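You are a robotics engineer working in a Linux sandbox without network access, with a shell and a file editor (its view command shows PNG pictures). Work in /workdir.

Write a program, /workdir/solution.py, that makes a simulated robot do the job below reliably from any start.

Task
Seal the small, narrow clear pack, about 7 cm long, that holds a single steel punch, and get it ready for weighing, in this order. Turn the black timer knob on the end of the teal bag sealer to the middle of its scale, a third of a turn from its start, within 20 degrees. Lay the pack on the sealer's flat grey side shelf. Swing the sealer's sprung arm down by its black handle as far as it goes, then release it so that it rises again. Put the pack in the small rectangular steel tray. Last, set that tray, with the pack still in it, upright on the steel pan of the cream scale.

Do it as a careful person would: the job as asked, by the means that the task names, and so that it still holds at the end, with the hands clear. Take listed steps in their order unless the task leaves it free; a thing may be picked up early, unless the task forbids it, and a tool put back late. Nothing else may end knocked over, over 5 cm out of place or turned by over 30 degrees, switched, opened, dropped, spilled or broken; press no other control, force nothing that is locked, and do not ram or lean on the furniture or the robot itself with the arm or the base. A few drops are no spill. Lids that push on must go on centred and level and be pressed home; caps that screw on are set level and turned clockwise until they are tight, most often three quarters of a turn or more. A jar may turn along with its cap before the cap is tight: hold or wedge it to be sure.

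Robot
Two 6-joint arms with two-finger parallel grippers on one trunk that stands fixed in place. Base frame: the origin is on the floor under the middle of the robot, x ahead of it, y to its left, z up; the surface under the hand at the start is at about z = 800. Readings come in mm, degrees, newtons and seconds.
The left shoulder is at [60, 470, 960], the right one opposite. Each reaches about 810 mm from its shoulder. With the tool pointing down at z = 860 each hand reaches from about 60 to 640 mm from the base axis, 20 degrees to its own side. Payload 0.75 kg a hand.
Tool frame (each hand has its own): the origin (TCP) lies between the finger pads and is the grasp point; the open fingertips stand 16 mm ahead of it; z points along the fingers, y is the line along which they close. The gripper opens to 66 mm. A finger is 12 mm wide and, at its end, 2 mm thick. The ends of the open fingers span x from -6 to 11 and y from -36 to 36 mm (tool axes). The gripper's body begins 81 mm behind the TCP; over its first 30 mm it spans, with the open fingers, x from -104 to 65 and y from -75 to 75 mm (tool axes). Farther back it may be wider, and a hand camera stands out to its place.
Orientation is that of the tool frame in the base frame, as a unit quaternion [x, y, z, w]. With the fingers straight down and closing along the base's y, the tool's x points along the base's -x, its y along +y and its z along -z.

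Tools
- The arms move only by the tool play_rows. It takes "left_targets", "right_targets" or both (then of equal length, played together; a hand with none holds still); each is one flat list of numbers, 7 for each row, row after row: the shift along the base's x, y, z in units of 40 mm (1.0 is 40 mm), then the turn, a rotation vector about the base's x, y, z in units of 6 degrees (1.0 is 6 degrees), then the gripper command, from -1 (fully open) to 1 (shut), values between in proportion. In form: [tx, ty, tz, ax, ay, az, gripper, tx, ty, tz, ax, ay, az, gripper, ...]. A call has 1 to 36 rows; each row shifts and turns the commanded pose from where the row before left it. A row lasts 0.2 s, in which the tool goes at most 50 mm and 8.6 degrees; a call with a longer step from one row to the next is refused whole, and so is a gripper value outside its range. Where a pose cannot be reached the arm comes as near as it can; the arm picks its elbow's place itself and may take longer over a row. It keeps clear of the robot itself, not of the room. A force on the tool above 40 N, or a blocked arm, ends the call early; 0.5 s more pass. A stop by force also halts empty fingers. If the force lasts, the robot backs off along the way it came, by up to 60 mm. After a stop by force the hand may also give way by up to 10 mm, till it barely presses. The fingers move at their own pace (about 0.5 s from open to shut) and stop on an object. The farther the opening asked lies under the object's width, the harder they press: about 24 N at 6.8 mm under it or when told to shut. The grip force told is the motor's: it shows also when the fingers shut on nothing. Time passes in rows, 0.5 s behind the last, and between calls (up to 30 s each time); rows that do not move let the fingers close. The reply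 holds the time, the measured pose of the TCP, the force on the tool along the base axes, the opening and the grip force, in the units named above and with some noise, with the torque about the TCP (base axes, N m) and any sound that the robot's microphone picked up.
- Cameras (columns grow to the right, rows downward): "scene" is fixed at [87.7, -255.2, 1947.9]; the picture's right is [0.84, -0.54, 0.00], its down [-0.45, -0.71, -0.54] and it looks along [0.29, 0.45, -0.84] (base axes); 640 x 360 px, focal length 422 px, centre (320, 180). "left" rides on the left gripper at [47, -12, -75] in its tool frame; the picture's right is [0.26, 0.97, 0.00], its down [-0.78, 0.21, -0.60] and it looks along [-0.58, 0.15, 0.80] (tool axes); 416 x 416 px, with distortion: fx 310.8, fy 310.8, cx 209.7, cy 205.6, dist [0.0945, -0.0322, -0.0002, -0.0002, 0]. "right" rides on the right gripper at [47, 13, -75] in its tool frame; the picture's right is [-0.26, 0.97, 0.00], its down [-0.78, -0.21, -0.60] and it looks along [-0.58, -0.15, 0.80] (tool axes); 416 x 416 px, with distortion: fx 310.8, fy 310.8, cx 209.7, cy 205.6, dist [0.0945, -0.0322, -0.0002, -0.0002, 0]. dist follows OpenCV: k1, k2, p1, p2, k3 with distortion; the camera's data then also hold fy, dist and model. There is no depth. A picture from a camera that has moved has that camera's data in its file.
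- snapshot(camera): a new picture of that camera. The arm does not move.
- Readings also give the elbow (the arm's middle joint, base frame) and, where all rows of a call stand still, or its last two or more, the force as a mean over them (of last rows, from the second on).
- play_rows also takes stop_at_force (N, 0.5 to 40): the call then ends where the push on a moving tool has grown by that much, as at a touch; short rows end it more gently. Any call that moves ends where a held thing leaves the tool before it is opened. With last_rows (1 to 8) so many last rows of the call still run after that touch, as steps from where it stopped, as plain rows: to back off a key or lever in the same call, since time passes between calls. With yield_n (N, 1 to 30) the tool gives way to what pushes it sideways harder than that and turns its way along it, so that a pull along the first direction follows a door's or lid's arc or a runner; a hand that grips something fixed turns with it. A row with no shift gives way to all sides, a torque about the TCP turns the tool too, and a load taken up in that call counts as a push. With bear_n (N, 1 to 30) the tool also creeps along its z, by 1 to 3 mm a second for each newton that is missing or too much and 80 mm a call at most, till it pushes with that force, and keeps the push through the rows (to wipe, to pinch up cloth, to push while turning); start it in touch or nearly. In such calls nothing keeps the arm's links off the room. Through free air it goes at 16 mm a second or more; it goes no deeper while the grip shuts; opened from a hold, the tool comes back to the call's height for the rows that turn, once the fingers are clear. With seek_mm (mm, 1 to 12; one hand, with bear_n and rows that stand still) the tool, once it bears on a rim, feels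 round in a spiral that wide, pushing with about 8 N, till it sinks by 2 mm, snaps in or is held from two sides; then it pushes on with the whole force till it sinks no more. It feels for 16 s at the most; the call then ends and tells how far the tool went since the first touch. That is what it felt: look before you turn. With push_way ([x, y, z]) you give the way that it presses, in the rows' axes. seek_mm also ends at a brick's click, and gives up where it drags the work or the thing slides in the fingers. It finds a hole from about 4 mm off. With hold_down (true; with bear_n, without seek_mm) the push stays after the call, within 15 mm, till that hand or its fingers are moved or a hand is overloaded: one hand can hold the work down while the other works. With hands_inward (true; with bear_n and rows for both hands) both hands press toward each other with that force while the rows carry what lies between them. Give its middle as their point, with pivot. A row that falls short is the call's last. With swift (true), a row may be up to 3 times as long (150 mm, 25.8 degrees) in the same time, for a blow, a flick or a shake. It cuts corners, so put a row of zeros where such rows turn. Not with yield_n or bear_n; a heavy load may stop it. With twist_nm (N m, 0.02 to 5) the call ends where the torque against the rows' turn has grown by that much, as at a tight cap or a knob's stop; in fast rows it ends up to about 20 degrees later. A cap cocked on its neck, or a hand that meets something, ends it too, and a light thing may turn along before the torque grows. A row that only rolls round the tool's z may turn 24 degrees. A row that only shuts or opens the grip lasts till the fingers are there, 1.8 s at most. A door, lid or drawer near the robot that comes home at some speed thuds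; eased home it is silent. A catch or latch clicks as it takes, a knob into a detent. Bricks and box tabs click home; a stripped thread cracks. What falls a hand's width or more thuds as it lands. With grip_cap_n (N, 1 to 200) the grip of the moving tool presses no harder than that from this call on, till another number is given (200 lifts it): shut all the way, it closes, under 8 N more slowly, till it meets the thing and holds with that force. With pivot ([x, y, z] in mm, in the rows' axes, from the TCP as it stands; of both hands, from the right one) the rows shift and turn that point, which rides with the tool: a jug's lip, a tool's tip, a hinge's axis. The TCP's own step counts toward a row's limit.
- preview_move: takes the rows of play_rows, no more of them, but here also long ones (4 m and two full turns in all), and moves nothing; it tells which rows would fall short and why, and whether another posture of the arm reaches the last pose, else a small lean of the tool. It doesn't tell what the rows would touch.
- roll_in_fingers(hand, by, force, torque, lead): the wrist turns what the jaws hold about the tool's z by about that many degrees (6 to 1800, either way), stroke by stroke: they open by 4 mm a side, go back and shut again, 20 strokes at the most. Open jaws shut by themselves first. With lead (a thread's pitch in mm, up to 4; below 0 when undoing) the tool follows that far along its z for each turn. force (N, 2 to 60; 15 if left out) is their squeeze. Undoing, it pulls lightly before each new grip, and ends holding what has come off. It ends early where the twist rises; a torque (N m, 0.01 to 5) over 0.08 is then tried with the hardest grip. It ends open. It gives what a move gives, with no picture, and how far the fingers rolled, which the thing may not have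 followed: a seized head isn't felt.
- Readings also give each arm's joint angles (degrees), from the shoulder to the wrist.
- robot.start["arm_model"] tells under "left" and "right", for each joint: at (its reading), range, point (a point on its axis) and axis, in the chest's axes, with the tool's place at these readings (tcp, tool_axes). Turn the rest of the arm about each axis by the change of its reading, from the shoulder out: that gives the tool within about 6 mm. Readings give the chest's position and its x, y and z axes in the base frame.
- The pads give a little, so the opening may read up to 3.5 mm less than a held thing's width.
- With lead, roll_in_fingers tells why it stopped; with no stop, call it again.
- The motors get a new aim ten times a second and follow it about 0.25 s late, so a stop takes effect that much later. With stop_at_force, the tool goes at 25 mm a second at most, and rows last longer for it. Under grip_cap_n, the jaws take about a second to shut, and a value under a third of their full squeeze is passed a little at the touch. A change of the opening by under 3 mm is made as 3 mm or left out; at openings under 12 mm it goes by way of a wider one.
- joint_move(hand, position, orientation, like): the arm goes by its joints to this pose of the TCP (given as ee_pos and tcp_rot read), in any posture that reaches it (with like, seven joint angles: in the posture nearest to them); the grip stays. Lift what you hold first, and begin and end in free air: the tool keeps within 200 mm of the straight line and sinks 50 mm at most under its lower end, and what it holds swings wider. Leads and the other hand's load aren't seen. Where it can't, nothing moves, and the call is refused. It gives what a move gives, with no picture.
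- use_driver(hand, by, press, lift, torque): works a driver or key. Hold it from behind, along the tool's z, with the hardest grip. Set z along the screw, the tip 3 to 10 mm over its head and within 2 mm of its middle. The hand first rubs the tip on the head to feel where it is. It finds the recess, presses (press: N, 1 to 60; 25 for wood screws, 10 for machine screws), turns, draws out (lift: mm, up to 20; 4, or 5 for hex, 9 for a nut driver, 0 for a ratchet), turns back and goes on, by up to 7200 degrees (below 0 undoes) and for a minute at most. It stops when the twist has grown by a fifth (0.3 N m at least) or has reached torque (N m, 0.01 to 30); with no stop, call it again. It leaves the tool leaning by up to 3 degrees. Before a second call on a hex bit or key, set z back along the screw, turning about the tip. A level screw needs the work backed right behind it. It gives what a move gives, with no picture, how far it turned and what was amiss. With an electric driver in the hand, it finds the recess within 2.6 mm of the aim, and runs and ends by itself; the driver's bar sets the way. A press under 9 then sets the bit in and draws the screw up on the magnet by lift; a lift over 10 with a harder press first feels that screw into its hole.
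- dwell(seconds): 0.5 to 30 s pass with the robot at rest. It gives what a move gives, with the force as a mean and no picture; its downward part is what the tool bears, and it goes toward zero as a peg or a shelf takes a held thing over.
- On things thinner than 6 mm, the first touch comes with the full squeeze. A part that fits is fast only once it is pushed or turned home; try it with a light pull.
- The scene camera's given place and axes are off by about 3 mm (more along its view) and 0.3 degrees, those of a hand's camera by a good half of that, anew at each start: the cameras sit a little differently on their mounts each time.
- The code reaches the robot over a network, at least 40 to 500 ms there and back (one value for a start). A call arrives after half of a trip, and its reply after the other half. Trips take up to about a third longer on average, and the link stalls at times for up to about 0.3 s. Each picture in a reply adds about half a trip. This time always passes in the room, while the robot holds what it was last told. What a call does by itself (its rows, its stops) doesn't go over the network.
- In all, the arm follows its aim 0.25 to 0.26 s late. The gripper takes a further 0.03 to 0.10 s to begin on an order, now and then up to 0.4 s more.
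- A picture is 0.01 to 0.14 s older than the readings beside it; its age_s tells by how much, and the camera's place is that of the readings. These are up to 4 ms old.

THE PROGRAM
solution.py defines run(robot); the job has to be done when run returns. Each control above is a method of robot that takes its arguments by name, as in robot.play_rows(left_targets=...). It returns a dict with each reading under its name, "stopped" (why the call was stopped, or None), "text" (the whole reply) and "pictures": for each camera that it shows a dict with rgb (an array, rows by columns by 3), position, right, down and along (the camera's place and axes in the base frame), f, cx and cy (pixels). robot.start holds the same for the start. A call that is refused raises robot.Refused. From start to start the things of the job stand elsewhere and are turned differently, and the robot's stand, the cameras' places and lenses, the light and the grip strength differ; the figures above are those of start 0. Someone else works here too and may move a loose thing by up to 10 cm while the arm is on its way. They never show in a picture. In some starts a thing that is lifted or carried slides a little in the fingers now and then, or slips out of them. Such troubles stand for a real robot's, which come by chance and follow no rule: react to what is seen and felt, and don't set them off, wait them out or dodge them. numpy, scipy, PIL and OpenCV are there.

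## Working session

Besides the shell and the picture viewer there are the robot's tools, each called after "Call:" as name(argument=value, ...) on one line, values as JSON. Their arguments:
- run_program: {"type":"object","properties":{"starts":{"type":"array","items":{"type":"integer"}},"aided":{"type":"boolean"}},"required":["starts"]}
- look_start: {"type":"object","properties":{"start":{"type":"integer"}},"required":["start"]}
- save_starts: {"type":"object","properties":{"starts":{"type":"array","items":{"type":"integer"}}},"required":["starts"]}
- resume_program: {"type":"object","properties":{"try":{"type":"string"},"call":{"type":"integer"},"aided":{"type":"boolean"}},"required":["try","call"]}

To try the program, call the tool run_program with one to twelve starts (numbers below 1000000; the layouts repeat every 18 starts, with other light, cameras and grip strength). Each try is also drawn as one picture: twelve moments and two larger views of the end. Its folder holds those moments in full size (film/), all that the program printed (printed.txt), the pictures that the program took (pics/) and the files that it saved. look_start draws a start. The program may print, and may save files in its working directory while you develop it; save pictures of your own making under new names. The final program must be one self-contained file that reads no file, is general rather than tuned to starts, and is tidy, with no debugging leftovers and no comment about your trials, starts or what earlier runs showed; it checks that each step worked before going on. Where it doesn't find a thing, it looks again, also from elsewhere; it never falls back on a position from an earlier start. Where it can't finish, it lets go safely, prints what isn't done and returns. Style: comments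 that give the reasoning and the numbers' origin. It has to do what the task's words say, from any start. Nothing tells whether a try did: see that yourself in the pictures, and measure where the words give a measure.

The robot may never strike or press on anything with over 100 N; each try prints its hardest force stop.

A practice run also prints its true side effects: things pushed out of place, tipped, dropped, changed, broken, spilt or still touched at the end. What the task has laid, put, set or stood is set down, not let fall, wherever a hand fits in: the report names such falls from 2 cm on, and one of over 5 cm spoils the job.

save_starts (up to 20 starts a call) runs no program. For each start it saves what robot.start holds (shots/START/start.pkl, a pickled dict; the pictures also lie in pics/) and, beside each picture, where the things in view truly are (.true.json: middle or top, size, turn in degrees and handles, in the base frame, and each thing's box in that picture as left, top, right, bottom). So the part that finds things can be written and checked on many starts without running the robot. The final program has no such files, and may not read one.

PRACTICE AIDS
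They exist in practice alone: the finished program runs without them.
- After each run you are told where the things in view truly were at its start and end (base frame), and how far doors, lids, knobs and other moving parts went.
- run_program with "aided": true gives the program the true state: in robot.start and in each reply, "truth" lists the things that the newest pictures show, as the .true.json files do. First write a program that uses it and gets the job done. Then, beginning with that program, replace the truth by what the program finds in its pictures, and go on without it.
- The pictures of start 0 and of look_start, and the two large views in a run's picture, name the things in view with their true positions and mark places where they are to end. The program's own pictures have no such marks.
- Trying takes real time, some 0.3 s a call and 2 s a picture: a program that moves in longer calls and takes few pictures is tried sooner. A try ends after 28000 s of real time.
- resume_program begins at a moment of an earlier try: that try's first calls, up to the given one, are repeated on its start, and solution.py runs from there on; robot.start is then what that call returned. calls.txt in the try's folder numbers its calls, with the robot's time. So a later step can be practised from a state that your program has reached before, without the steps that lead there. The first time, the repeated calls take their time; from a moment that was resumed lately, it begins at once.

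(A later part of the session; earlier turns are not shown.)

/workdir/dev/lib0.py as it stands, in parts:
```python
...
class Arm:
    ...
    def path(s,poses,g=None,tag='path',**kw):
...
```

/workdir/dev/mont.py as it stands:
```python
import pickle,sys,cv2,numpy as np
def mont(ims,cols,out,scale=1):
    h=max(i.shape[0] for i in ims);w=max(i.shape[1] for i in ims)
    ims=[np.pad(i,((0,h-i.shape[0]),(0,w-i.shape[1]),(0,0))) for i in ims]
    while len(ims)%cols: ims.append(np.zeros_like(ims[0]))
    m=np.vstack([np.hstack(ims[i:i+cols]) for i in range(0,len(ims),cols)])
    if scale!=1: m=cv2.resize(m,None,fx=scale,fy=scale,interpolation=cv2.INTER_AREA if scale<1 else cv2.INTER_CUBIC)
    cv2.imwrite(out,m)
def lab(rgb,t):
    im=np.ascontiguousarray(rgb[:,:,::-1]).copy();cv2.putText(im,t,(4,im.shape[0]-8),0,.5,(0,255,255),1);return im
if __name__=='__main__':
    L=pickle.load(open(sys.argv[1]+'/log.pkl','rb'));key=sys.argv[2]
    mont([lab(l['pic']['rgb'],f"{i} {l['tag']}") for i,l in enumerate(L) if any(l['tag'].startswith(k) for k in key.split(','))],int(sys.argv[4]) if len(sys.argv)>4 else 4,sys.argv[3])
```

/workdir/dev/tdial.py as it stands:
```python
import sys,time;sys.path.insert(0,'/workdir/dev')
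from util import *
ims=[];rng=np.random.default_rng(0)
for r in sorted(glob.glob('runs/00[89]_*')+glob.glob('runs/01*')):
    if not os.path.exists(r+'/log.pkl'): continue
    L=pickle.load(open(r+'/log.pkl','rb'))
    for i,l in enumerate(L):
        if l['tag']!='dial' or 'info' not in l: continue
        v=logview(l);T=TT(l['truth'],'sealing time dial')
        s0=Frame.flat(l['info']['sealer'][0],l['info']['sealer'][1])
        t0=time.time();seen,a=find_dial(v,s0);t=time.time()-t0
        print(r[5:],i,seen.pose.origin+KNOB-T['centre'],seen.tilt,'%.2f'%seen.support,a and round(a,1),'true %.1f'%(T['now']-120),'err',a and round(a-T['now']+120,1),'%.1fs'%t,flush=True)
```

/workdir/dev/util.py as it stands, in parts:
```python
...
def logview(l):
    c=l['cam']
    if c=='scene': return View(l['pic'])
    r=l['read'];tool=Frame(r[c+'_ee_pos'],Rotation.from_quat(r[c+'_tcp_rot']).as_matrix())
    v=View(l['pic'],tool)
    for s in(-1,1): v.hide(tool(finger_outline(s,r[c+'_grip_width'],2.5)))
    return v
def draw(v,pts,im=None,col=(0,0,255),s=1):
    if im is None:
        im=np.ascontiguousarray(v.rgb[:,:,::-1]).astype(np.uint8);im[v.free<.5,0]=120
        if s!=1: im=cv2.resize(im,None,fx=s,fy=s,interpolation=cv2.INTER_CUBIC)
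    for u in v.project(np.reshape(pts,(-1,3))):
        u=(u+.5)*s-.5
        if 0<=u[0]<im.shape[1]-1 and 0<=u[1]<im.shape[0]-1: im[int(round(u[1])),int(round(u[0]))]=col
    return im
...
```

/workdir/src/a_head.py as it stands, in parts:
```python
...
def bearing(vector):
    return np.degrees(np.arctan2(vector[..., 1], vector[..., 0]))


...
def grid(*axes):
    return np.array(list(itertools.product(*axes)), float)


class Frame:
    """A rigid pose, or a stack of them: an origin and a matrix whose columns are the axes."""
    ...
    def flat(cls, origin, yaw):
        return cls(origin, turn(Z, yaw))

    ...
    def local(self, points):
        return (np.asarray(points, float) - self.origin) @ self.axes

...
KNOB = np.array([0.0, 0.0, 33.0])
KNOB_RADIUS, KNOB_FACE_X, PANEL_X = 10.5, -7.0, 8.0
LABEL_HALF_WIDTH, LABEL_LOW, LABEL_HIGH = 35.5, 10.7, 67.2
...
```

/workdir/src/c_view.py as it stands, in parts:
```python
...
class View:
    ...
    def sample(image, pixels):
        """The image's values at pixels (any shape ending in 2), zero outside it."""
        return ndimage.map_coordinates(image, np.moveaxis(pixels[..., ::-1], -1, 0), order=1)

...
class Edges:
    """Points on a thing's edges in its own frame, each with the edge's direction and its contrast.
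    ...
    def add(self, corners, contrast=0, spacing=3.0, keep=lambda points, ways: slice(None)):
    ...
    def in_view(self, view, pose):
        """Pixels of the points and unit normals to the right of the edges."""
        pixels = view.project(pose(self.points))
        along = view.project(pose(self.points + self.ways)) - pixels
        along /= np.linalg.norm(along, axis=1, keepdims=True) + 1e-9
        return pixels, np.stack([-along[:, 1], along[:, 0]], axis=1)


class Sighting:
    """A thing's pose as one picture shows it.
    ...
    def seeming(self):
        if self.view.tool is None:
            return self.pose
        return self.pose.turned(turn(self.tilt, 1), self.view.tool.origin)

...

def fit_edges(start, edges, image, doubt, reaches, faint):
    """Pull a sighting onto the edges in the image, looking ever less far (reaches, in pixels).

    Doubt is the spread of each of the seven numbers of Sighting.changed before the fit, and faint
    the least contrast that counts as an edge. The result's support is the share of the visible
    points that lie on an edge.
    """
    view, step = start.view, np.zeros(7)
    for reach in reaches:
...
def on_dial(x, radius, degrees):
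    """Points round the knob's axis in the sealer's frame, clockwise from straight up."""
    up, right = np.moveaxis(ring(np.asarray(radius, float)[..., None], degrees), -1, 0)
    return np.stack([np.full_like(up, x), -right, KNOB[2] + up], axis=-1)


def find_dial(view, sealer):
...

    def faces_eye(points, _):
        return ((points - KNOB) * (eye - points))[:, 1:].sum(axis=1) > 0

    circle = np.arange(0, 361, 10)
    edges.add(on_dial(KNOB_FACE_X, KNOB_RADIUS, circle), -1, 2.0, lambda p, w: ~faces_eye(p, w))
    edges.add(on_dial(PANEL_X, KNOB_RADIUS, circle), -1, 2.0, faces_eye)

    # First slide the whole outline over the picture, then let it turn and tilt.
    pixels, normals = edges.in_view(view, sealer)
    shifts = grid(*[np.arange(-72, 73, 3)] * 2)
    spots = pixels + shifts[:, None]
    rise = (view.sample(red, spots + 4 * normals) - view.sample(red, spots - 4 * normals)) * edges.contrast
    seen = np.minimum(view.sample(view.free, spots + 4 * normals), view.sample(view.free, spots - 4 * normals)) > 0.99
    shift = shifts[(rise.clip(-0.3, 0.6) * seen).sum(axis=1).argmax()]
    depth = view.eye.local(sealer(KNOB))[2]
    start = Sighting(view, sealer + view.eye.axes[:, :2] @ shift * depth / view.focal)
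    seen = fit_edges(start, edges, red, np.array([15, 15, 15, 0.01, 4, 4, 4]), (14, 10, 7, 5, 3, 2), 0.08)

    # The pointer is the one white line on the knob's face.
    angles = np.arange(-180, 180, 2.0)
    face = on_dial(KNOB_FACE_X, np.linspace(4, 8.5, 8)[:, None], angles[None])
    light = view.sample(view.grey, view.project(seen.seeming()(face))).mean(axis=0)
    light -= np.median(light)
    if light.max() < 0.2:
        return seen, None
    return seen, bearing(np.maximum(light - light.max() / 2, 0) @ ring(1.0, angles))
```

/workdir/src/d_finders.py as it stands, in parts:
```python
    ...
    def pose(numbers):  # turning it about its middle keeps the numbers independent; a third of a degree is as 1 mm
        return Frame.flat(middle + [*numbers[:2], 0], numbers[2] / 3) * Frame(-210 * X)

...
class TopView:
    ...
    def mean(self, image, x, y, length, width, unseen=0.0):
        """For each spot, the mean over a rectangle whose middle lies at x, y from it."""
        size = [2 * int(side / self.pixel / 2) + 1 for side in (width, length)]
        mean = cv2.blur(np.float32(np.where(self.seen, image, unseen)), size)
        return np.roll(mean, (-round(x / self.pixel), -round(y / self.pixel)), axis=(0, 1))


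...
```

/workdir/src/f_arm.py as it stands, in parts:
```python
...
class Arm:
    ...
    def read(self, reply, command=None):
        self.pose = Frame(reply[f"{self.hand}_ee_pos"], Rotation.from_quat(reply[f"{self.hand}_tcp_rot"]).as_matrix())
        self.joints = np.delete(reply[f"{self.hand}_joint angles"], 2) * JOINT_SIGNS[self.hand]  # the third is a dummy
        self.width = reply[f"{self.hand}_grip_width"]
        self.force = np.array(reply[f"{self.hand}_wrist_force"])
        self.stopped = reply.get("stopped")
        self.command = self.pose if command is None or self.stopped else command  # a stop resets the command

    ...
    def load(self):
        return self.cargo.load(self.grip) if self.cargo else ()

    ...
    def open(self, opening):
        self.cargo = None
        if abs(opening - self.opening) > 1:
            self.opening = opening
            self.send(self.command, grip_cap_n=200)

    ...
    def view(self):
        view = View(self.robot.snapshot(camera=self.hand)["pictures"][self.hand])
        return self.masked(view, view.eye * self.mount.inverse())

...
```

```bash
cd /workdir && python3 - <<'EOF'
import re
s=open('src/c_view.py').read()
old=s[s.index("    # First slide the whole outline over the picture"):s.index("    # The pointer is the one white line")]
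new='''    # The readings may be 30 mm off, so the outline is first slid over the picture at several sizes.
    ray = (sealer(KNOB) - view.eye.origin) / np.linalg.norm(sealer(KNOB) - view.eye.origin)
    seen = max((fit_edges(slide_edges(view, sealer + depth * ray, edges, red, 40), edges, red,
                          np.array([15, 15, 15, 0.01, 4, 4, 4]), (14, 10, 7, 5, 3, 2), 0.08)
                for depth in range(-24, 25, 8)), key=lambda seen: seen.support)

'''
s=s.replace(old,new)
s=s.replace('''def fit_edges(start''','''def slide_edges(view, pose, edges, image, span):
    """The sighting, up to span across the view from a pose, whose outline lies best on the edges in the image."""
    pixels, normals = edges.in_view(view, pose)
    size = view.eye.local(pose(edges.points))[:, 2].mean() / view.focal  # of a pixel
    shifts = grid(*[np.arange(-span, span, 4 * size)] * 2)
    ahead, behind = (pixels + shifts[:, None] / size + side * normals for side in (5, -5))
    rise = view.sample(image, ahead) - view.sample(image, behind)
    rise = np.where(edges.contrast == 0, np.abs(rise), rise * edges.contrast)
    seen = np.minimum(view.sample(view.free, ahead), view.sample(view.free, behind)) > 0.99
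    return Sighting(view, pose + view.eye.axes[:, :2] @ shifts[(rise.clip(-0.3, 0.6) * seen).sum(axis=1).argmax()])


def fit_edges(start''')
open('src/c_view.py','w').write(s)
s=open('dev/tdial.py').read()
s=s.replace("s0=Frame.flat(l['info']['sealer'][0],","s0=Frame.flat(l['info']['sealer'][0]+rng.normal(0,1,3)*[5,5,3],")
open('dev/tdial.py','w').write(s)
EOF
python3 dev/tdial.py
```

```text
008_start0 1 [-0.8  4.3  1.2] [-0.1 -1.8  1.1] 0.99 -120.9 true -120.0 err -0.9 0.3s
008_start0 2 [-0.6  2.6  1.6] [-0.2 -2.5  1. ] 0.98 -117.3 true -120.0 err 2.7 0.4s
008_start0 3 [-0.3  3.7  1.6] [-0.4 -2.2  0.5] 1.00 -46.0 true -46.8 err 0.8 0.4s
008_start0 4 [-0.2  3.7  2.1] [-0.4 -2.2  0.3] 0.99 6.8 true 6.8 err 0.0 0.4s
008_start1 1 [ 0.9 -4.   1.6] [ 2.4 -2.3 -1.8] 0.99 -118.7 true -120.0 err 1.3 0.3s
008_start1 2 [ 0.5 -3.8  1.8] [ 2.3 -2.5 -2.2] 0.97 -116.1 true -120.0 err 3.9 0.4s
008_start1 3 [ 0.2 -3.7  1.9] [ 2.4 -2.4 -2. ] 0.98 -54.5 true -51.8 err -2.7 0.4s
008_start1 4 [ 0.4 -3.8  1.8] [ 2.4 -2.4 -1.9] 0.99 -1.4 true 4.8 err -6.2 0.4s
008_start17 1 [ 0.1  7.3 -3.8] [ 0.3 -0.6  1.6] 0.99 -123.6 true -120.0 err -3.6 0.3s
008_start17 2 [ 2.6  6.9 -2.4] [ 0.1 -1.2  1.8] 0.99 -120.4 true -120.0 err -0.4 0.5s
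008_start17 3 [ 2.2  6.7 -2. ] [ 0.1 -1.2  1.9] 0.99 -48.8 true -49.0 err 0.2 0.5s
008_start17 4 [ 2.7  6.4 -2.2] [ 0.2 -1.   2.2] 1.00 4.5 true 6.0 err -1.5 0.4s
009_start3 1 [-1.2 15.6 -5. ] [-0.3  1.   2.8] 0.97 -121.3 true -120.0 err -1.3 0.3s
009_start3 2 [ 0.3 15.4 -3.5] [-0.4  0.8  2.9] 0.98 -119.4 true -120.0 err 0.6 0.4s
009_start3 3 [ 0.5 14.6 -3.5] [-0.3  0.9  3.5] 0.99 -117.7 true -118.2 err 0.5 0.4s
009_start3 4 [ 0.4 14.9 -3.5] [-0.4  0.8  3.4] 0.99 -110.8 true -111.4 err 0.6 0.4s
009_start3 5 [ 0.5 15.  -3.2] [-0.4  0.8  3.2] 0.99 -108.3 true -108.8 err 0.5 0.4s
009_start5 1 [ 1.3 10.  -2.5] [ 2.  -2.   1.5] 0.99 -122.7 true -120.0 err -2.7 0.3s
009_start5 2 [ 3.2  6.8 -1.1] [ 1.8 -2.9  1.4] 0.99 -118.7 true -120.0 err 1.3 0.5s
009_start5 3 [2.2 7.8 0.9] [ 1.4 -2.4  1.2] 1.00 -67.9 true -65.8 err -2.1 0.4s
009_start5 4 [2.3 7.5 0.8] [ 1.3 -2.4  1.1] 0.99 18.5 true 17.8 err 0.7 0.5s
009_start5 5 [2.5 7.4 0.8] [ 1.3 -2.5  1.2] 0.99 -1.3 true -0.8 err -0.5 0.5s
009_start6 1 [ 3.9 11.1 -3.4] [1.1 0.4 1. ] 0.99 -121.1 true -120.0 err -1.1 0.3s
009_start6 2 [ 4.8 11.4 -2.2] [0.9 0.3 1.3] 0.98 -119.2 true -120.0 err 0.8 0.5s
009_start6 3 [ 5.1 11.5 -2.7] [1.  0.1 1.3] 1.00 -49.0 true -51.2 err 2.2 0.4s
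009_start6 4 [ 4.8 11.6 -2.6] [1.  0.2 1.2] 1.00 -0.1 true -0.6 err 0.5 0.5s
009_start8 1 [ 2.8  2.7 -4.3] [-0.1  4.5 -0.7] 0.97 -124.9 true -120.0 err -4.9 0.3s
009_start8 2 [ 3.1  1.4 -2.7] [0.3 6.5 1.2] 0.93 -124.0 true -120.0 err -4.0 0.5s
009_start8 3 [ 3.4  2.3 -3.2] [0.  6.2 0.5] 0.94 -59.7 true -53.1 err -6.6 0.5s
009_start8 4 [ 2.9  0.9 -3.5] [0.5 5.9 1.6] 0.94 1.6 true 4.4 err -2.8 0.5s
010_start11 1 [  0.4 -26.7   7.6] [-0.  -0.3  1.5] 0.47 -56.2 true -120.0 err 63.8 0.3s
010_start11 2 [ -8.5 -28.9  -1. ] [ 0.4 -2.3 -5.4] 0.90 -118.6 true -120.0 err 1.4 0.4s
010_start11 3 [  6.9 -25.4   5.3] [-0.8 -3.1 -5.5] 0.98 -59.7 true -52.8 err -6.9 0.4s
010_start11 4 [ -7.6 -29.8   2.2] [ 1.3  2.7 -4.1] 0.81 -60.2 true -52.8 err -7.4 0.5s
010_start11 5 [  6.1 -24.9   4.8] [-0.7 -3.7 -6. ] 0.99 3.0 true 5.3 err -2.3 0.4s
010_start15 1 [-1.2 -1.3 -1.8] [ 2.1  0.3 -1.9] 0.99 -122.2 true -120.0 err -2.2 0.3s
010_start15 2 [-0.2  1.  -0.9] [ 2.4 -1.4 -1.3] 0.97 -119.9 true -120.0 err 0.1 0.5s
010_start15 3 [-1.4 -0.5 -2.3] [ 1.5  1.  -1.9] 0.97 -57.3 true -56.2 err -1.1 0.4s
010_start15 4 [-0.4  0.6 -0.9] [ 2.4 -1.5 -1.4] 0.98 -56.5 true -56.2 err -0.3 0.4s
010_start15 5 [-1.2 -0.4 -2.1] [ 1.6  1.2 -2.2] 0.99 -3.4 true 1.2 err -4.6 0.4s
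010_start3 1 [-1.5 15.9 -5.2] [-0.3  1.   2.7] 0.98 -121.5 true -120.0 err -1.5 0.3s
010_start3 2 [ 6.6 13.5  0.1] [-0.5 -0.9  4.2] 0.96 -117.7 true -120.0 err 2.3 0.4s
010_start3 3 [-4.2 16.6 -4.6] [-0.4  1.8  2.4] 0.97 -55.9 true -59.3 err 3.4 0.4s
010_start3 4 [-3.8 16.4 -4.8] [-0.4  0.9  2.7] 0.97 -51.8 true -59.3 err 7.5 0.5s
010_start7 1 [ 3.9 13.9 -6.9] [-2.3  0.3  3.1] 0.99 -121.0 true -120.0 err -1.0 0.3s
010_start7 2 [11.1 13.  -2.3] [-2.1  0.   4.7] 0.95 -116.9 true -120.0 err 3.1 0.5s
010_start7 3 [ 2.3 13.9 -6.8] [-2.5 -0.1  2.9] 0.97 -57.1 true -60.2 err 3.1 0.6s
010_start7 4 [10.7 12.6 -2.6] [-2.1 -0.1  4.7] 0.96 -55.1 true -60.2 err 5.1 0.5s
010_start7 5 [ 2.1 14.3 -6.8] [-2.5 -0.2  2.9] 0.98 -1.1 true -3.9 err 2.8 0.5s
```

```bash
cd /workdir && python3 - <<'EOF'
s=open('src/c_view.py').read()
old=s[s.index("def slide_edges"):s.index("def fit_edges")]
new='''def slide_edges(start, edges, image, span):
    """The sighting, up to span across the view from a first one, that lies best on the edges in the image."""
    view = start.view
    pixels, normals = edges.in_view(view, start.seeming())
    size = view.eye.local(start.pose(edges.points))[:, 2].mean() / view.focal  # of a pixel
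    shifts = grid(*[np.arange(-span, span, 4 * size)] * 2)
    ahead, behind = (pixels + shifts[:, None] / size + side * normals for side in (5, -5))
    rise = view.sample(image, ahead) - view.sample(image, behind)
    rise = np.where(edges.contrast == 0, np.abs(rise), rise * edges.contrast)
    seen = np.minimum(view.sample(view.free, ahead), view.sample(view.free, behind)) > 0.99
    best = shifts[(rise.clip(-0.3, 0.6) * seen).sum(axis=1).argmax()]
    return Sighting(view, start.pose + view.eye.axes[:, :2] @ best, start.tilt)


'''
s=s.replace(old,new)
old=s[s.index("    # The readings may be 30 mm off"):s.index("    # The pointer is the one white line")]
new='''    # The readings may be 30 mm and 7 degrees off, so the outline is first slid about at several sizes and slants.
    ray = (sealer(KNOB) - view.eye.origin) / np.linalg.norm(sealer(KNOB) - view.eye.origin)
    starts = [Sighting(view, sealer + depth * ray, slant * ray) for depth, slant in grid(range(-24, 25, 8), (-5, 0, 5))]
    seen = max((fit_edges(slide_edges(start, edges, red, 45), edges, red, np.array([15, 15, 15, 0.01, 4, 4, 4]),
                          (14, 10, 7, 5, 3, 2), 0.08) for start in starts), key=lambda seen: seen.support)

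'''
s=s.replace(old,new)
s=s.replace("    return seen, bearing(np.max","    return seen, bearing(np.max")
open('src/c_view.py','w').write(s)
s=open('dev/tdial.py').read()
s=s.replace("if not os.path.exists(r+'/log.pkl')","if not os.path.exists(r+'/log.pkl') or (len(sys.argv)>1 and not any(r.endswith(a) for a in sys.argv[1:]))")
s+='''        h=LABEL_HALF_WIDTH;e=Edges().add([(PANEL_X, y, z) for y, z in ((h, LABEL_LOW), (h, LABEL_HIGH), (-h, LABEL_HIGH),(-h, LABEL_LOW), (h, LABEL_LOW))]).add(on_dial(KNOB_FACE_X,KNOB_RADIUS,np.arange(0,361,10)))
        ims.append(draw(v,seen.seeming()(e.points)))
mont(ims[:12],4,'pics/d.png')
'''
open('dev/tdial.py','w').write(s)
EOF
python3 dev/tdial.py 010_start11 010_start7
```

```text
010_start11 1 [  1.1 -29.4   2.8] [-0.5 -4.3 -4.7] 0.96 -120.0 true -120.0 err 0.0 1.2s
010_start11 2 [ -8.4 -29.3  -0.8] [ 0.5 -2.  -5. ] 0.90 -118.1 true -120.0 err 1.9 1.5s
010_start11 3 [  6.6 -25.4   4.2] [-0.8 -4.2 -5.5] 0.99 -56.3 true -52.8 err -3.5 1.4s
010_start11 4 [ -7.7 -29.4  -0.1] [ 0.3 -1.6 -4.9] 0.90 -57.9 true -52.8 err -5.1 1.7s
010_start11 5 [  5.8 -24.9   3.9] [-0.8 -4.7 -6. ] 1.00 3.1 true 5.3 err -2.2 1.6s
010_start7 1 [ 4.  13.6 -6.9] [-2.2  0.3  3.2] 0.99 -120.9 true -120.0 err -0.9 1.1s
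010_start7 2 [11.  13.  -2.3] [-2.1 -0.   4.7] 0.95 -116.9 true -120.0 err 3.1 1.9s
010_start7 3 [ 2.2 14.  -6.9] [-2.5 -0.2  2.8] 0.98 -56.6 true -60.2 err 3.6 1.8s
010_start7 4 [10.7 12.9 -2.8] [-2.1 -0.3  4.5] 0.97 -54.3 true -60.2 err 5.9 1.8s
010_start7 5 [ 2.1 14.2 -6.8] [-2.5 -0.2  3. ] 0.99 -1.4 true -3.9 err 2.5 2.1s
```

View /workdir/pics/d.png

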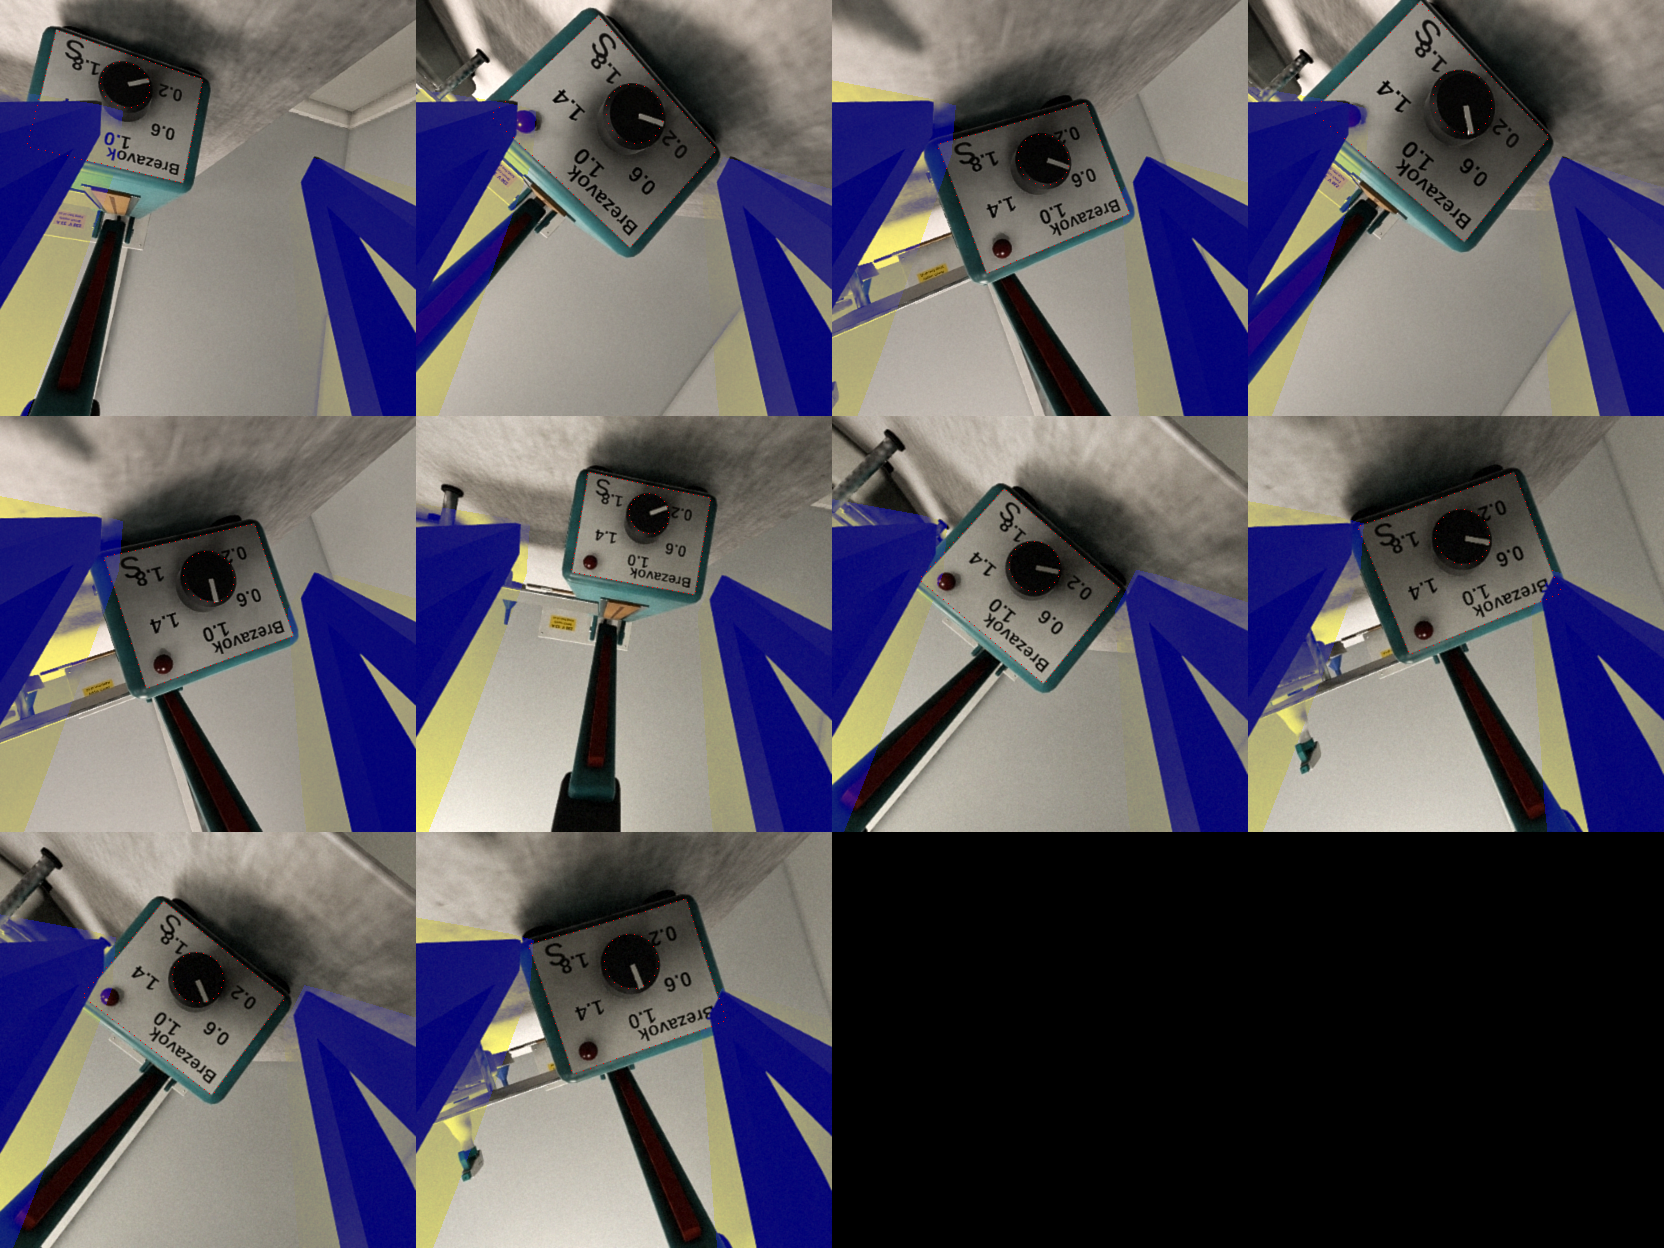

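```bash
cd /workdir && cat > dev/t.py <<'EOF'
import sys,time;sys.path.insert(0,'/workdir/dev')
from util import *
D=[]
for r in sorted(glob.glob('runs/00[89]_*')+glob.glob('runs/01*')):
    if not os.path.exists(r+'/log.pkl'): continue
    L=pickle.load(open(r+'/log.pkl','rb'))
    print(r,[(i,l['tag']) for i,l in enumerate(L) if l['tag'] not in('dial',)])
    D+=[(r[5:],i,l) for i,l in enumerate(L) if l['tag'].startswith('pack')]
ims=[lab(l['pic']['rgb'],f"{r} {i} {l['tag']}") for r,i,l in D]
print(len(ims))
mont(ims[:20],5,'pics/p0.png');mont(ims[20:40],5,'pics/p1.png')
EOF
python3 dev/t.py
```

```text
runs/008_start0 [(0, 'survey'), (5, 'survey'), (6, 'pack110'), (7, 'pack55'), (8, 'down5'), (9, 'pack70'), (10, 'onshelf'), (11, 'handle'), (12, 'afterlever'), (13, 'pack110'), (14, 'pack55')]
runs/008_start1 [(0, 'survey'), (5, 'survey'), (6, 'pack110'), (7, 'pack55'), (8, 'down5'), (9, 'pack70'), (10, 'onshelf'), (11, 'handle'), (12, 'afterlever'), (13, 'pack110'), (14, 'pack55')]
runs/008_start17 [(0, 'survey'), (5, 'survey'), (6, 'pack110'), (7, 'pack55'), (8, 'down5'), (9, 'pack70'), (10, 'onshelf'), (11, 'handle'), (12, 'afterlever'), (13, 'pack110'), (14, 'pack55'), (15, 'down5'), (16, 'trayheld'), (17, 'intray'), (18, 'tray'), (19, 'down200'), (20, 'traylifted'), (21, 'tray'), (22, 'end')]
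runs/009_start3 [(0, 'survey')]
runs/009_start5 [(0, 'survey'), (6, 'survey'), (7, 'pack110'), (8, 'pack55'), (9, 'down5'), (10, 'pack70'), (11, 'onshelf'), (12, 'handle'), (13, 'afterlever'), (14, 'pack110'), (15, 'pack55'), (16, 'down5'), (17, 'trayheld'), (18, 'intray'), (19, 'tray'), (20, 'down200'), (21, 'traylifted'), (22, 'tray'), (23, 'end')]
runs/009_start6 [(0, 'survey'), (5, 'survey'), (6, 'pack110'), (7, 'pack55'), (8, 'down5'), (9, 'pack70'), (10, 'onshelf'), (11, 'handle'), (12, 'afterlever'), (13, 'pack110'), (14, 'pack55'), (15, 'down5')]
runs/009_start8 [(0, 'survey'), (5, 'survey'), (6, 'pack110'), (7, 'pack55'), (8, 'down5'), (9, 'pack70'), (10, 'onshelf'), (11, 'handle'), (12, 'afterlever'), (13, 'pack110'), (14, 'pack55'), (15, 'down5'), (16, 'trayheld'), (17, 'intray'), (18, 'tray'), (19, 'down200'), (20, 'traylifted'), (21, 'tray'), (22, 'end')]
runs/010_start11 [(0, 'survey'), (6, 'survey'), (7, 'pack110'), (8, 'pack55'), (9, 'down5'), (10, 'pack70'), (11, 'onshelf'), (12, 'handle'), (13, 'afterlever'), (14, 'pack110'), (15, 'pack55'), (16, 'down5'), (17, 'trayheld'), (18, 'intray'), (19, 'tray'), (20, 'down200'), (21, 'traylifted'), (22, 'tray'), (23, 'end')]
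runs/010_start15 [(0, 'survey'), (6, 'survey'), (7, 'pack110'), (8, 'pack55'), (9, 'down5'), (10, 'pack70'), (11, 'onshelf'), (12, 'handle'), (13, 'afterlever'), (14, 'pack110'), (15, 'pack55'), (16, 'down5'), (17, 'trayheld'), (18, 'intray'), (19, 'tray'), (20, 'down200'), (21, 'traylifted'), (22, 'tray'), (23, 'end')]
runs/010_start3 [(0, 'survey')]
runs/010_start7 [(0, 'survey'), (6, 'survey'), (7, 'pack110'), (8, 'pack55'), (9, 'down5'), (10, 'pack70'), (11, 'onshelf'), (12, 'handle'), (13, 'afterlever'), (14, 'pack110'), (15, 'pack55'), (16, 'down5'), (17, 'trayheld'), (18, 'intray'), (19, 'tray'), (20, 'down200'), (21, 'traylifted'), (22, 'tray'), (23, 'end')]
45
```

View /workdir/pics/p0.png

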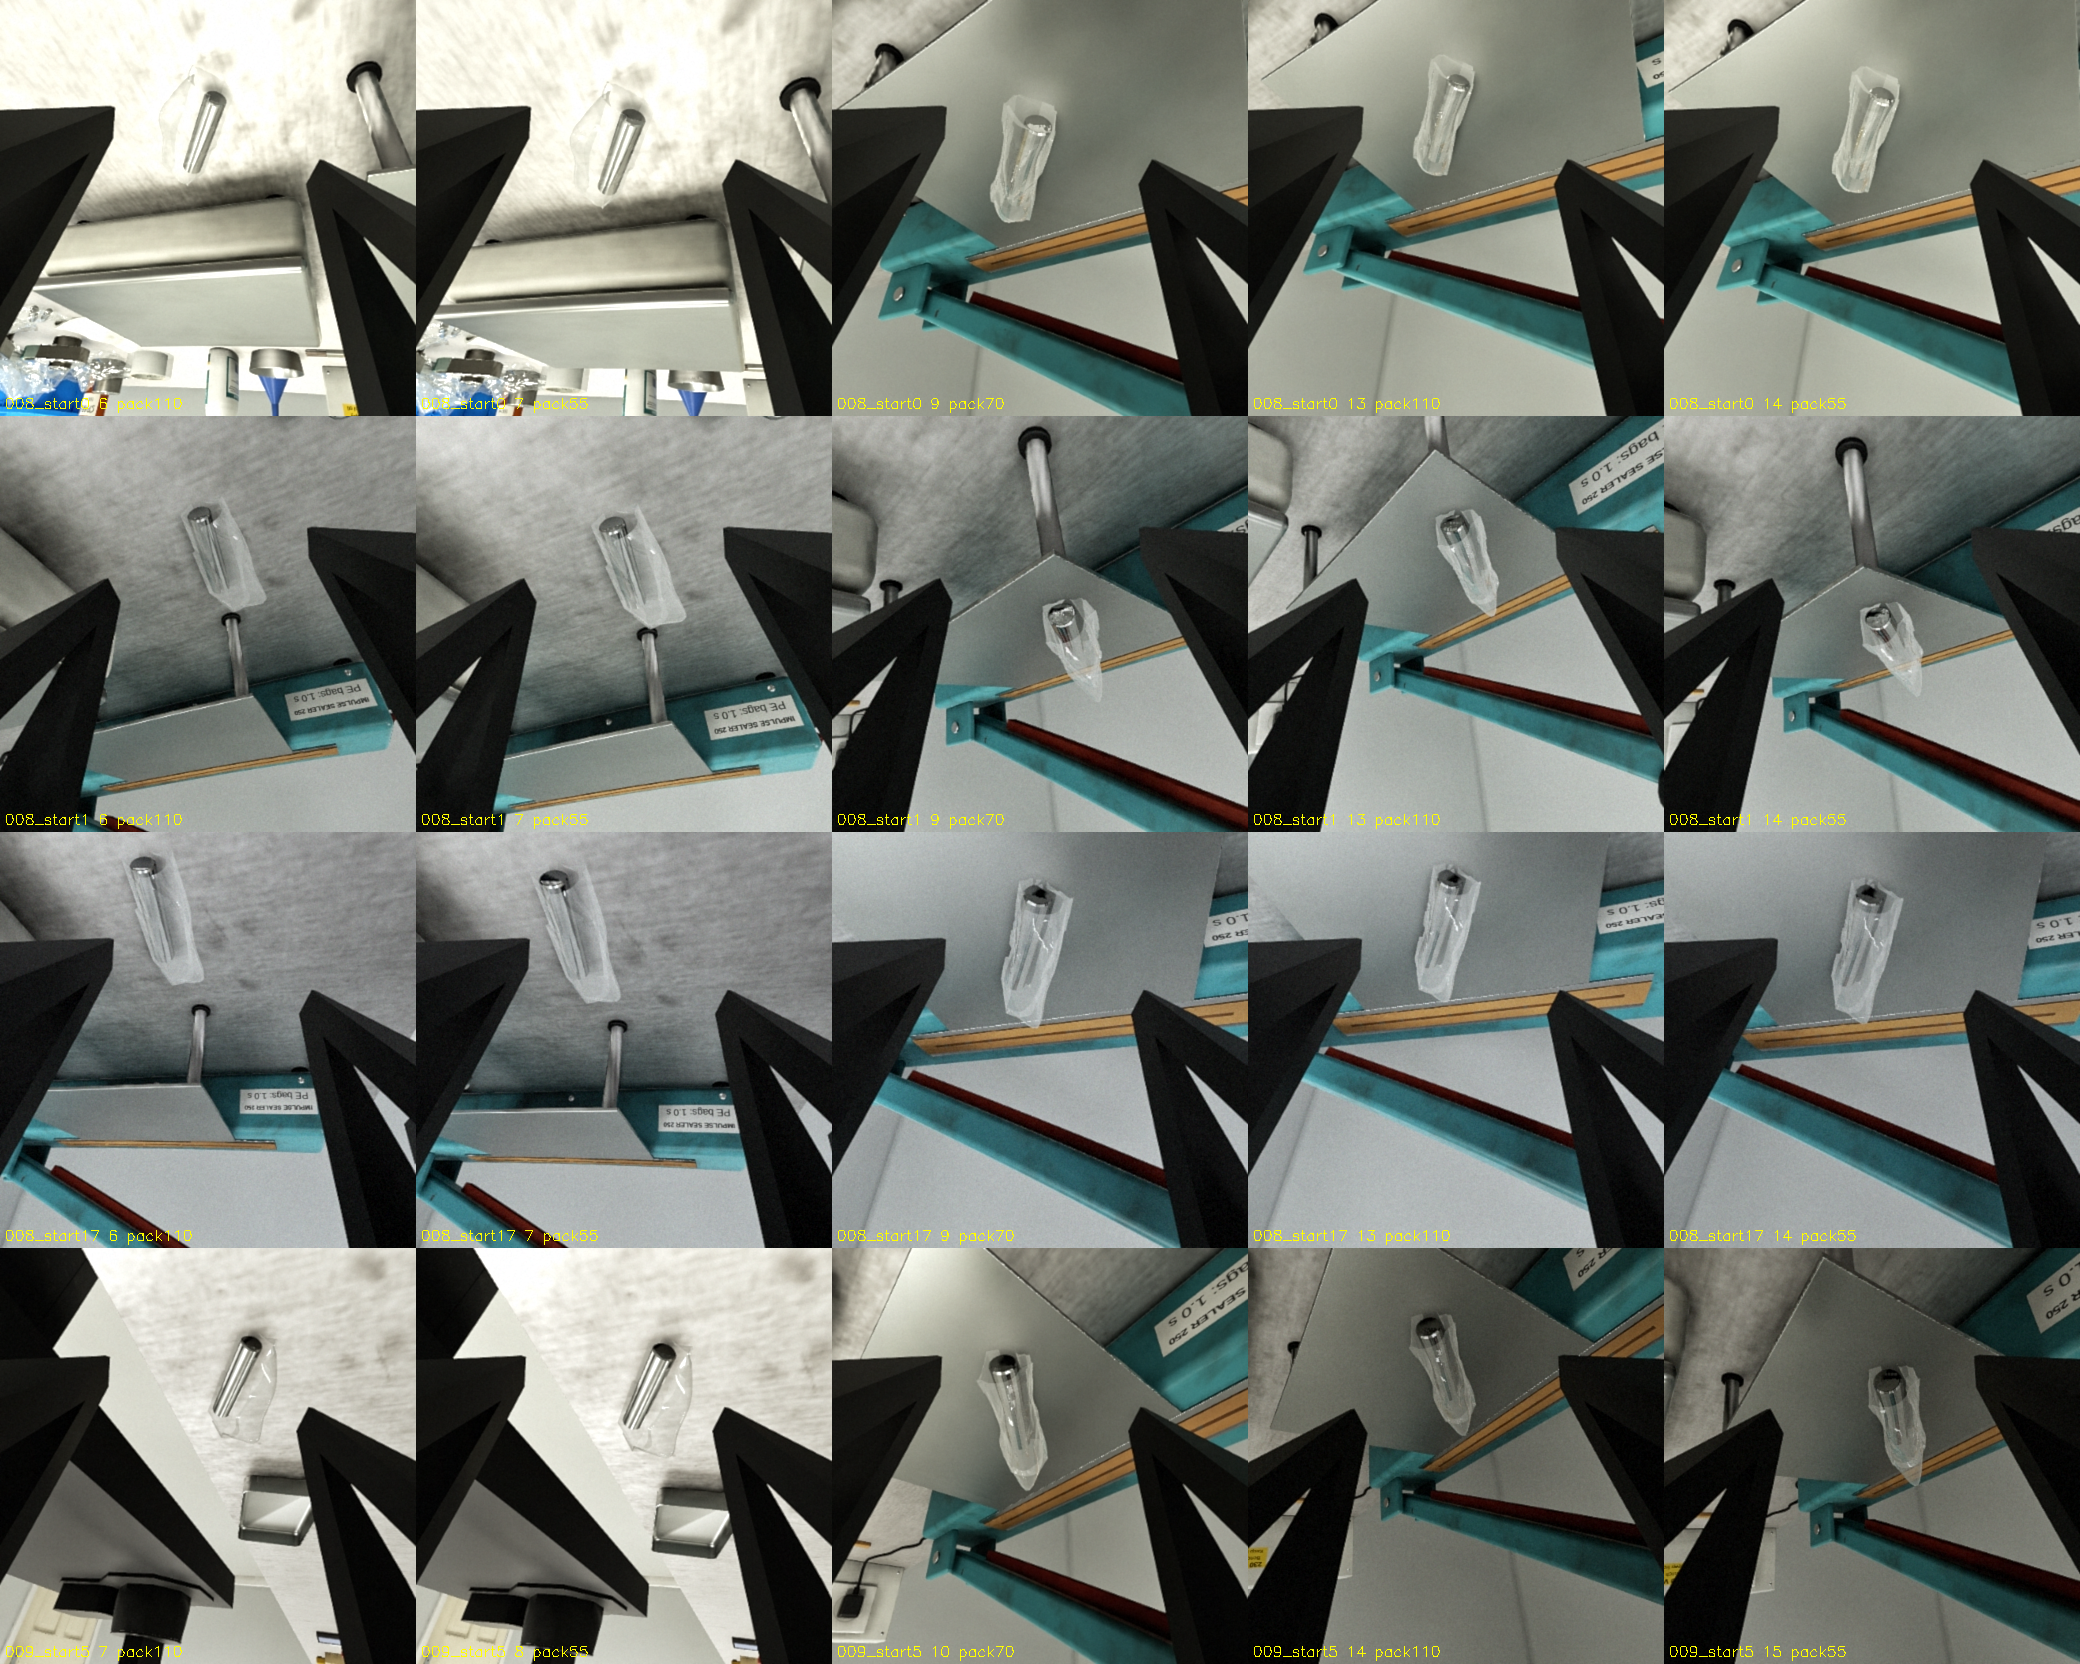

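```bash
cd /workdir && cat > dev/t.py <<'EOF'
import sys,time;sys.path.insert(0,'/workdir/dev')
from util import *
D=[]
for r in sorted(glob.glob('runs/00[89]_*')+glob.glob('runs/01*')):
    if not os.path.exists(r+'/log.pkl'): continue
    L=pickle.load(open(r+'/log.pkl','rb'))
    D+=[(r[5:],i,l) for i,l in enumerate(L)]
f=lambda tags:[lab(l['pic']['rgb'],f"{r} {i} {l['tag']}") for r,i,l in D if l['tag'] in tags]
mont(f(['down5'])[:18],6,'pics/p0.png',.75);mont(f(['pack55'])[8:20],6,'pics/p1.png',.75)
EOF
python3 dev/t.py
```

```text
(no output)
```

View /workdir/pics/p0.png

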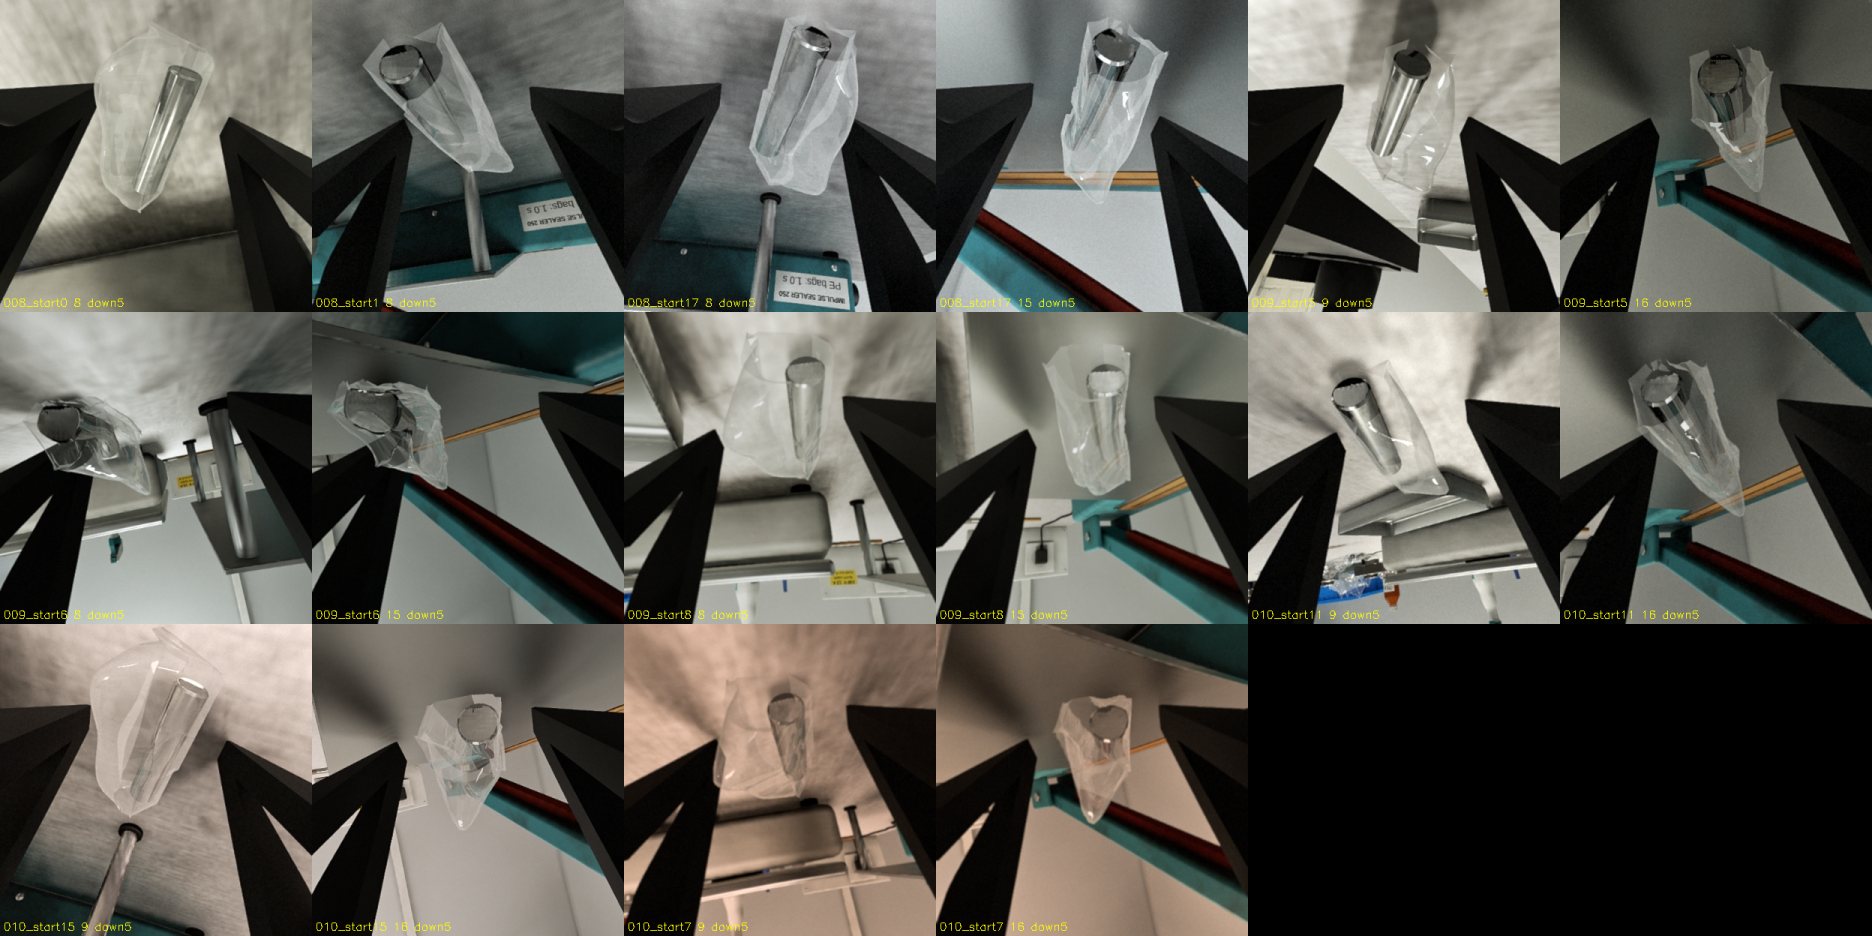

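View /workdir/pics/p1.png

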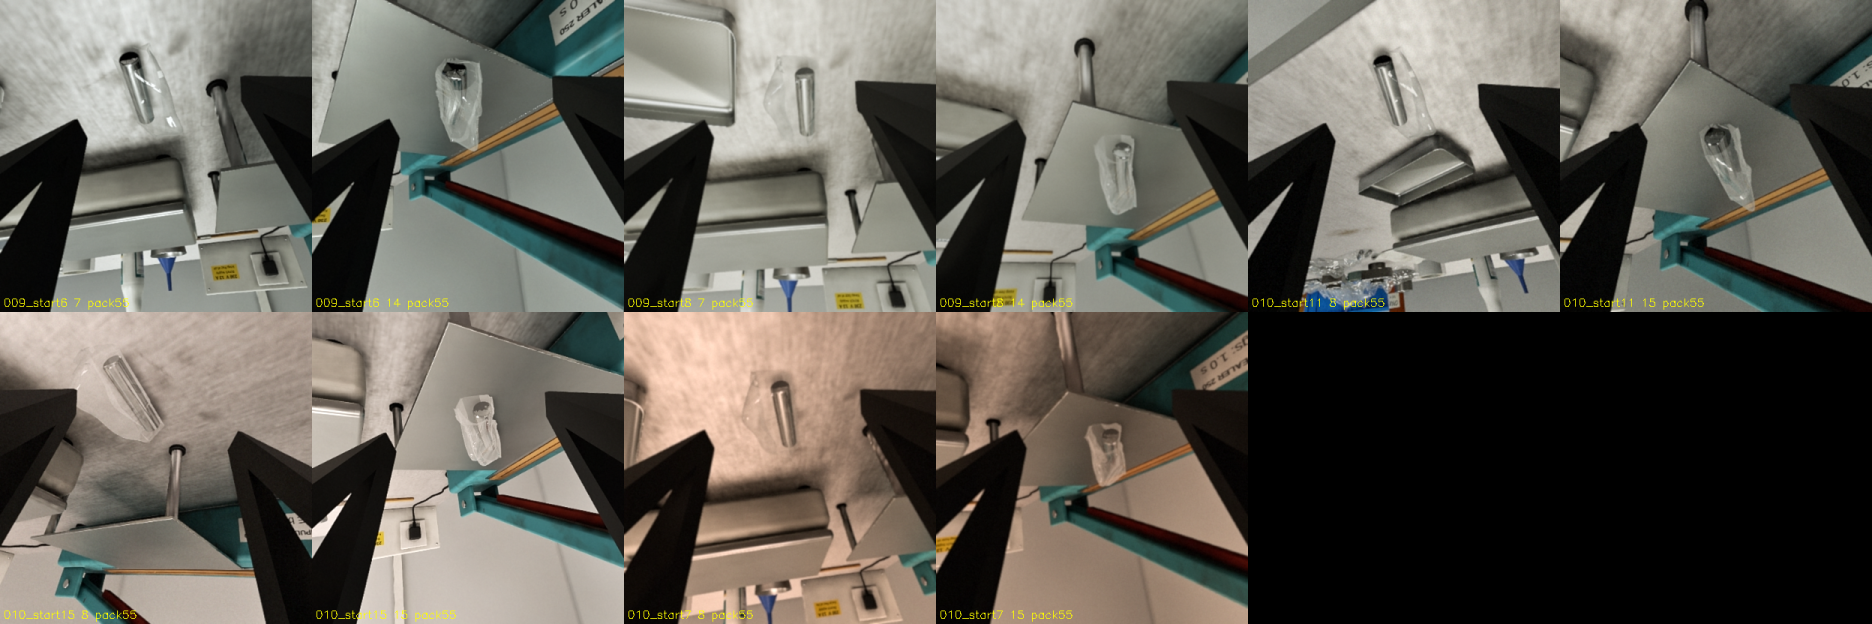

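```bash
cd /workdir && cat > dev/data.py <<'EOF'
import sys,time;sys.path.insert(0,'/workdir/dev')
from util import *
def data(tags,pat=None):
    D=[]
    for r in sorted(glob.glob('runs/0*')):
        if not os.path.exists(r+'/log.pkl') or r<'runs/008' or (pat and not any(p in r+'$' for p in pat)): continue
        L=pickle.load(open(r+'/log.pkl','rb'))
        D+=[(r[5:].replace('start',''),i,l) for i,l in enumerate(L) if any(l['tag'].startswith(t) for t in tags)]
    return D
def believed(l,n): return Frame.flat(*l['info'][n])
EOF
cat > dev/t.py <<'EOF'
import sys;sys.path.insert(0,'/workdir/dev')
from data import *
ims=[]
for r,i,l in data(['pack55']):
    v=logview(l)
    g=cv2.GaussianBlur(v.grey,(0,0),0.8)
    d=np.abs(g-cv2.GaussianBlur(v.grey,(0,0),2.0))
    d=cv2.GaussianBlur(d,(0,0),1.5)
    calm=np.percentile(d[v.free>.99],35)
    e=np.log(d/calm)
    print(r,calm*1000)
    ims.append(lab(cv2.applyColorMap((e.clip(0,2.5)*100*v.free).astype(np.uint8),cv2.COLORMAP_INFERNO)[:,:,::-1],f'{r} {i}'))
mont(ims,6,'pics/p0.png',.75)
EOF
python3 dev/t.py | tr '\n' ';'
```

```text
008_0 3.8081782;008_0 2.2041252;008_1 6.0947227;008_1 7.094719;008_17 7.1379943;008_17 4.8899817;009_5 4.53257;009_5 6.5040603;009_6 5.6371145;009_6 2.3088424;009_8 3.7300096;009_8 4.069858;010_11 5.430025;010_11 6.1331515;010_15 5.4745398;010_15 2.126707;010_7 5.516416;010_7 5.072312;
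```

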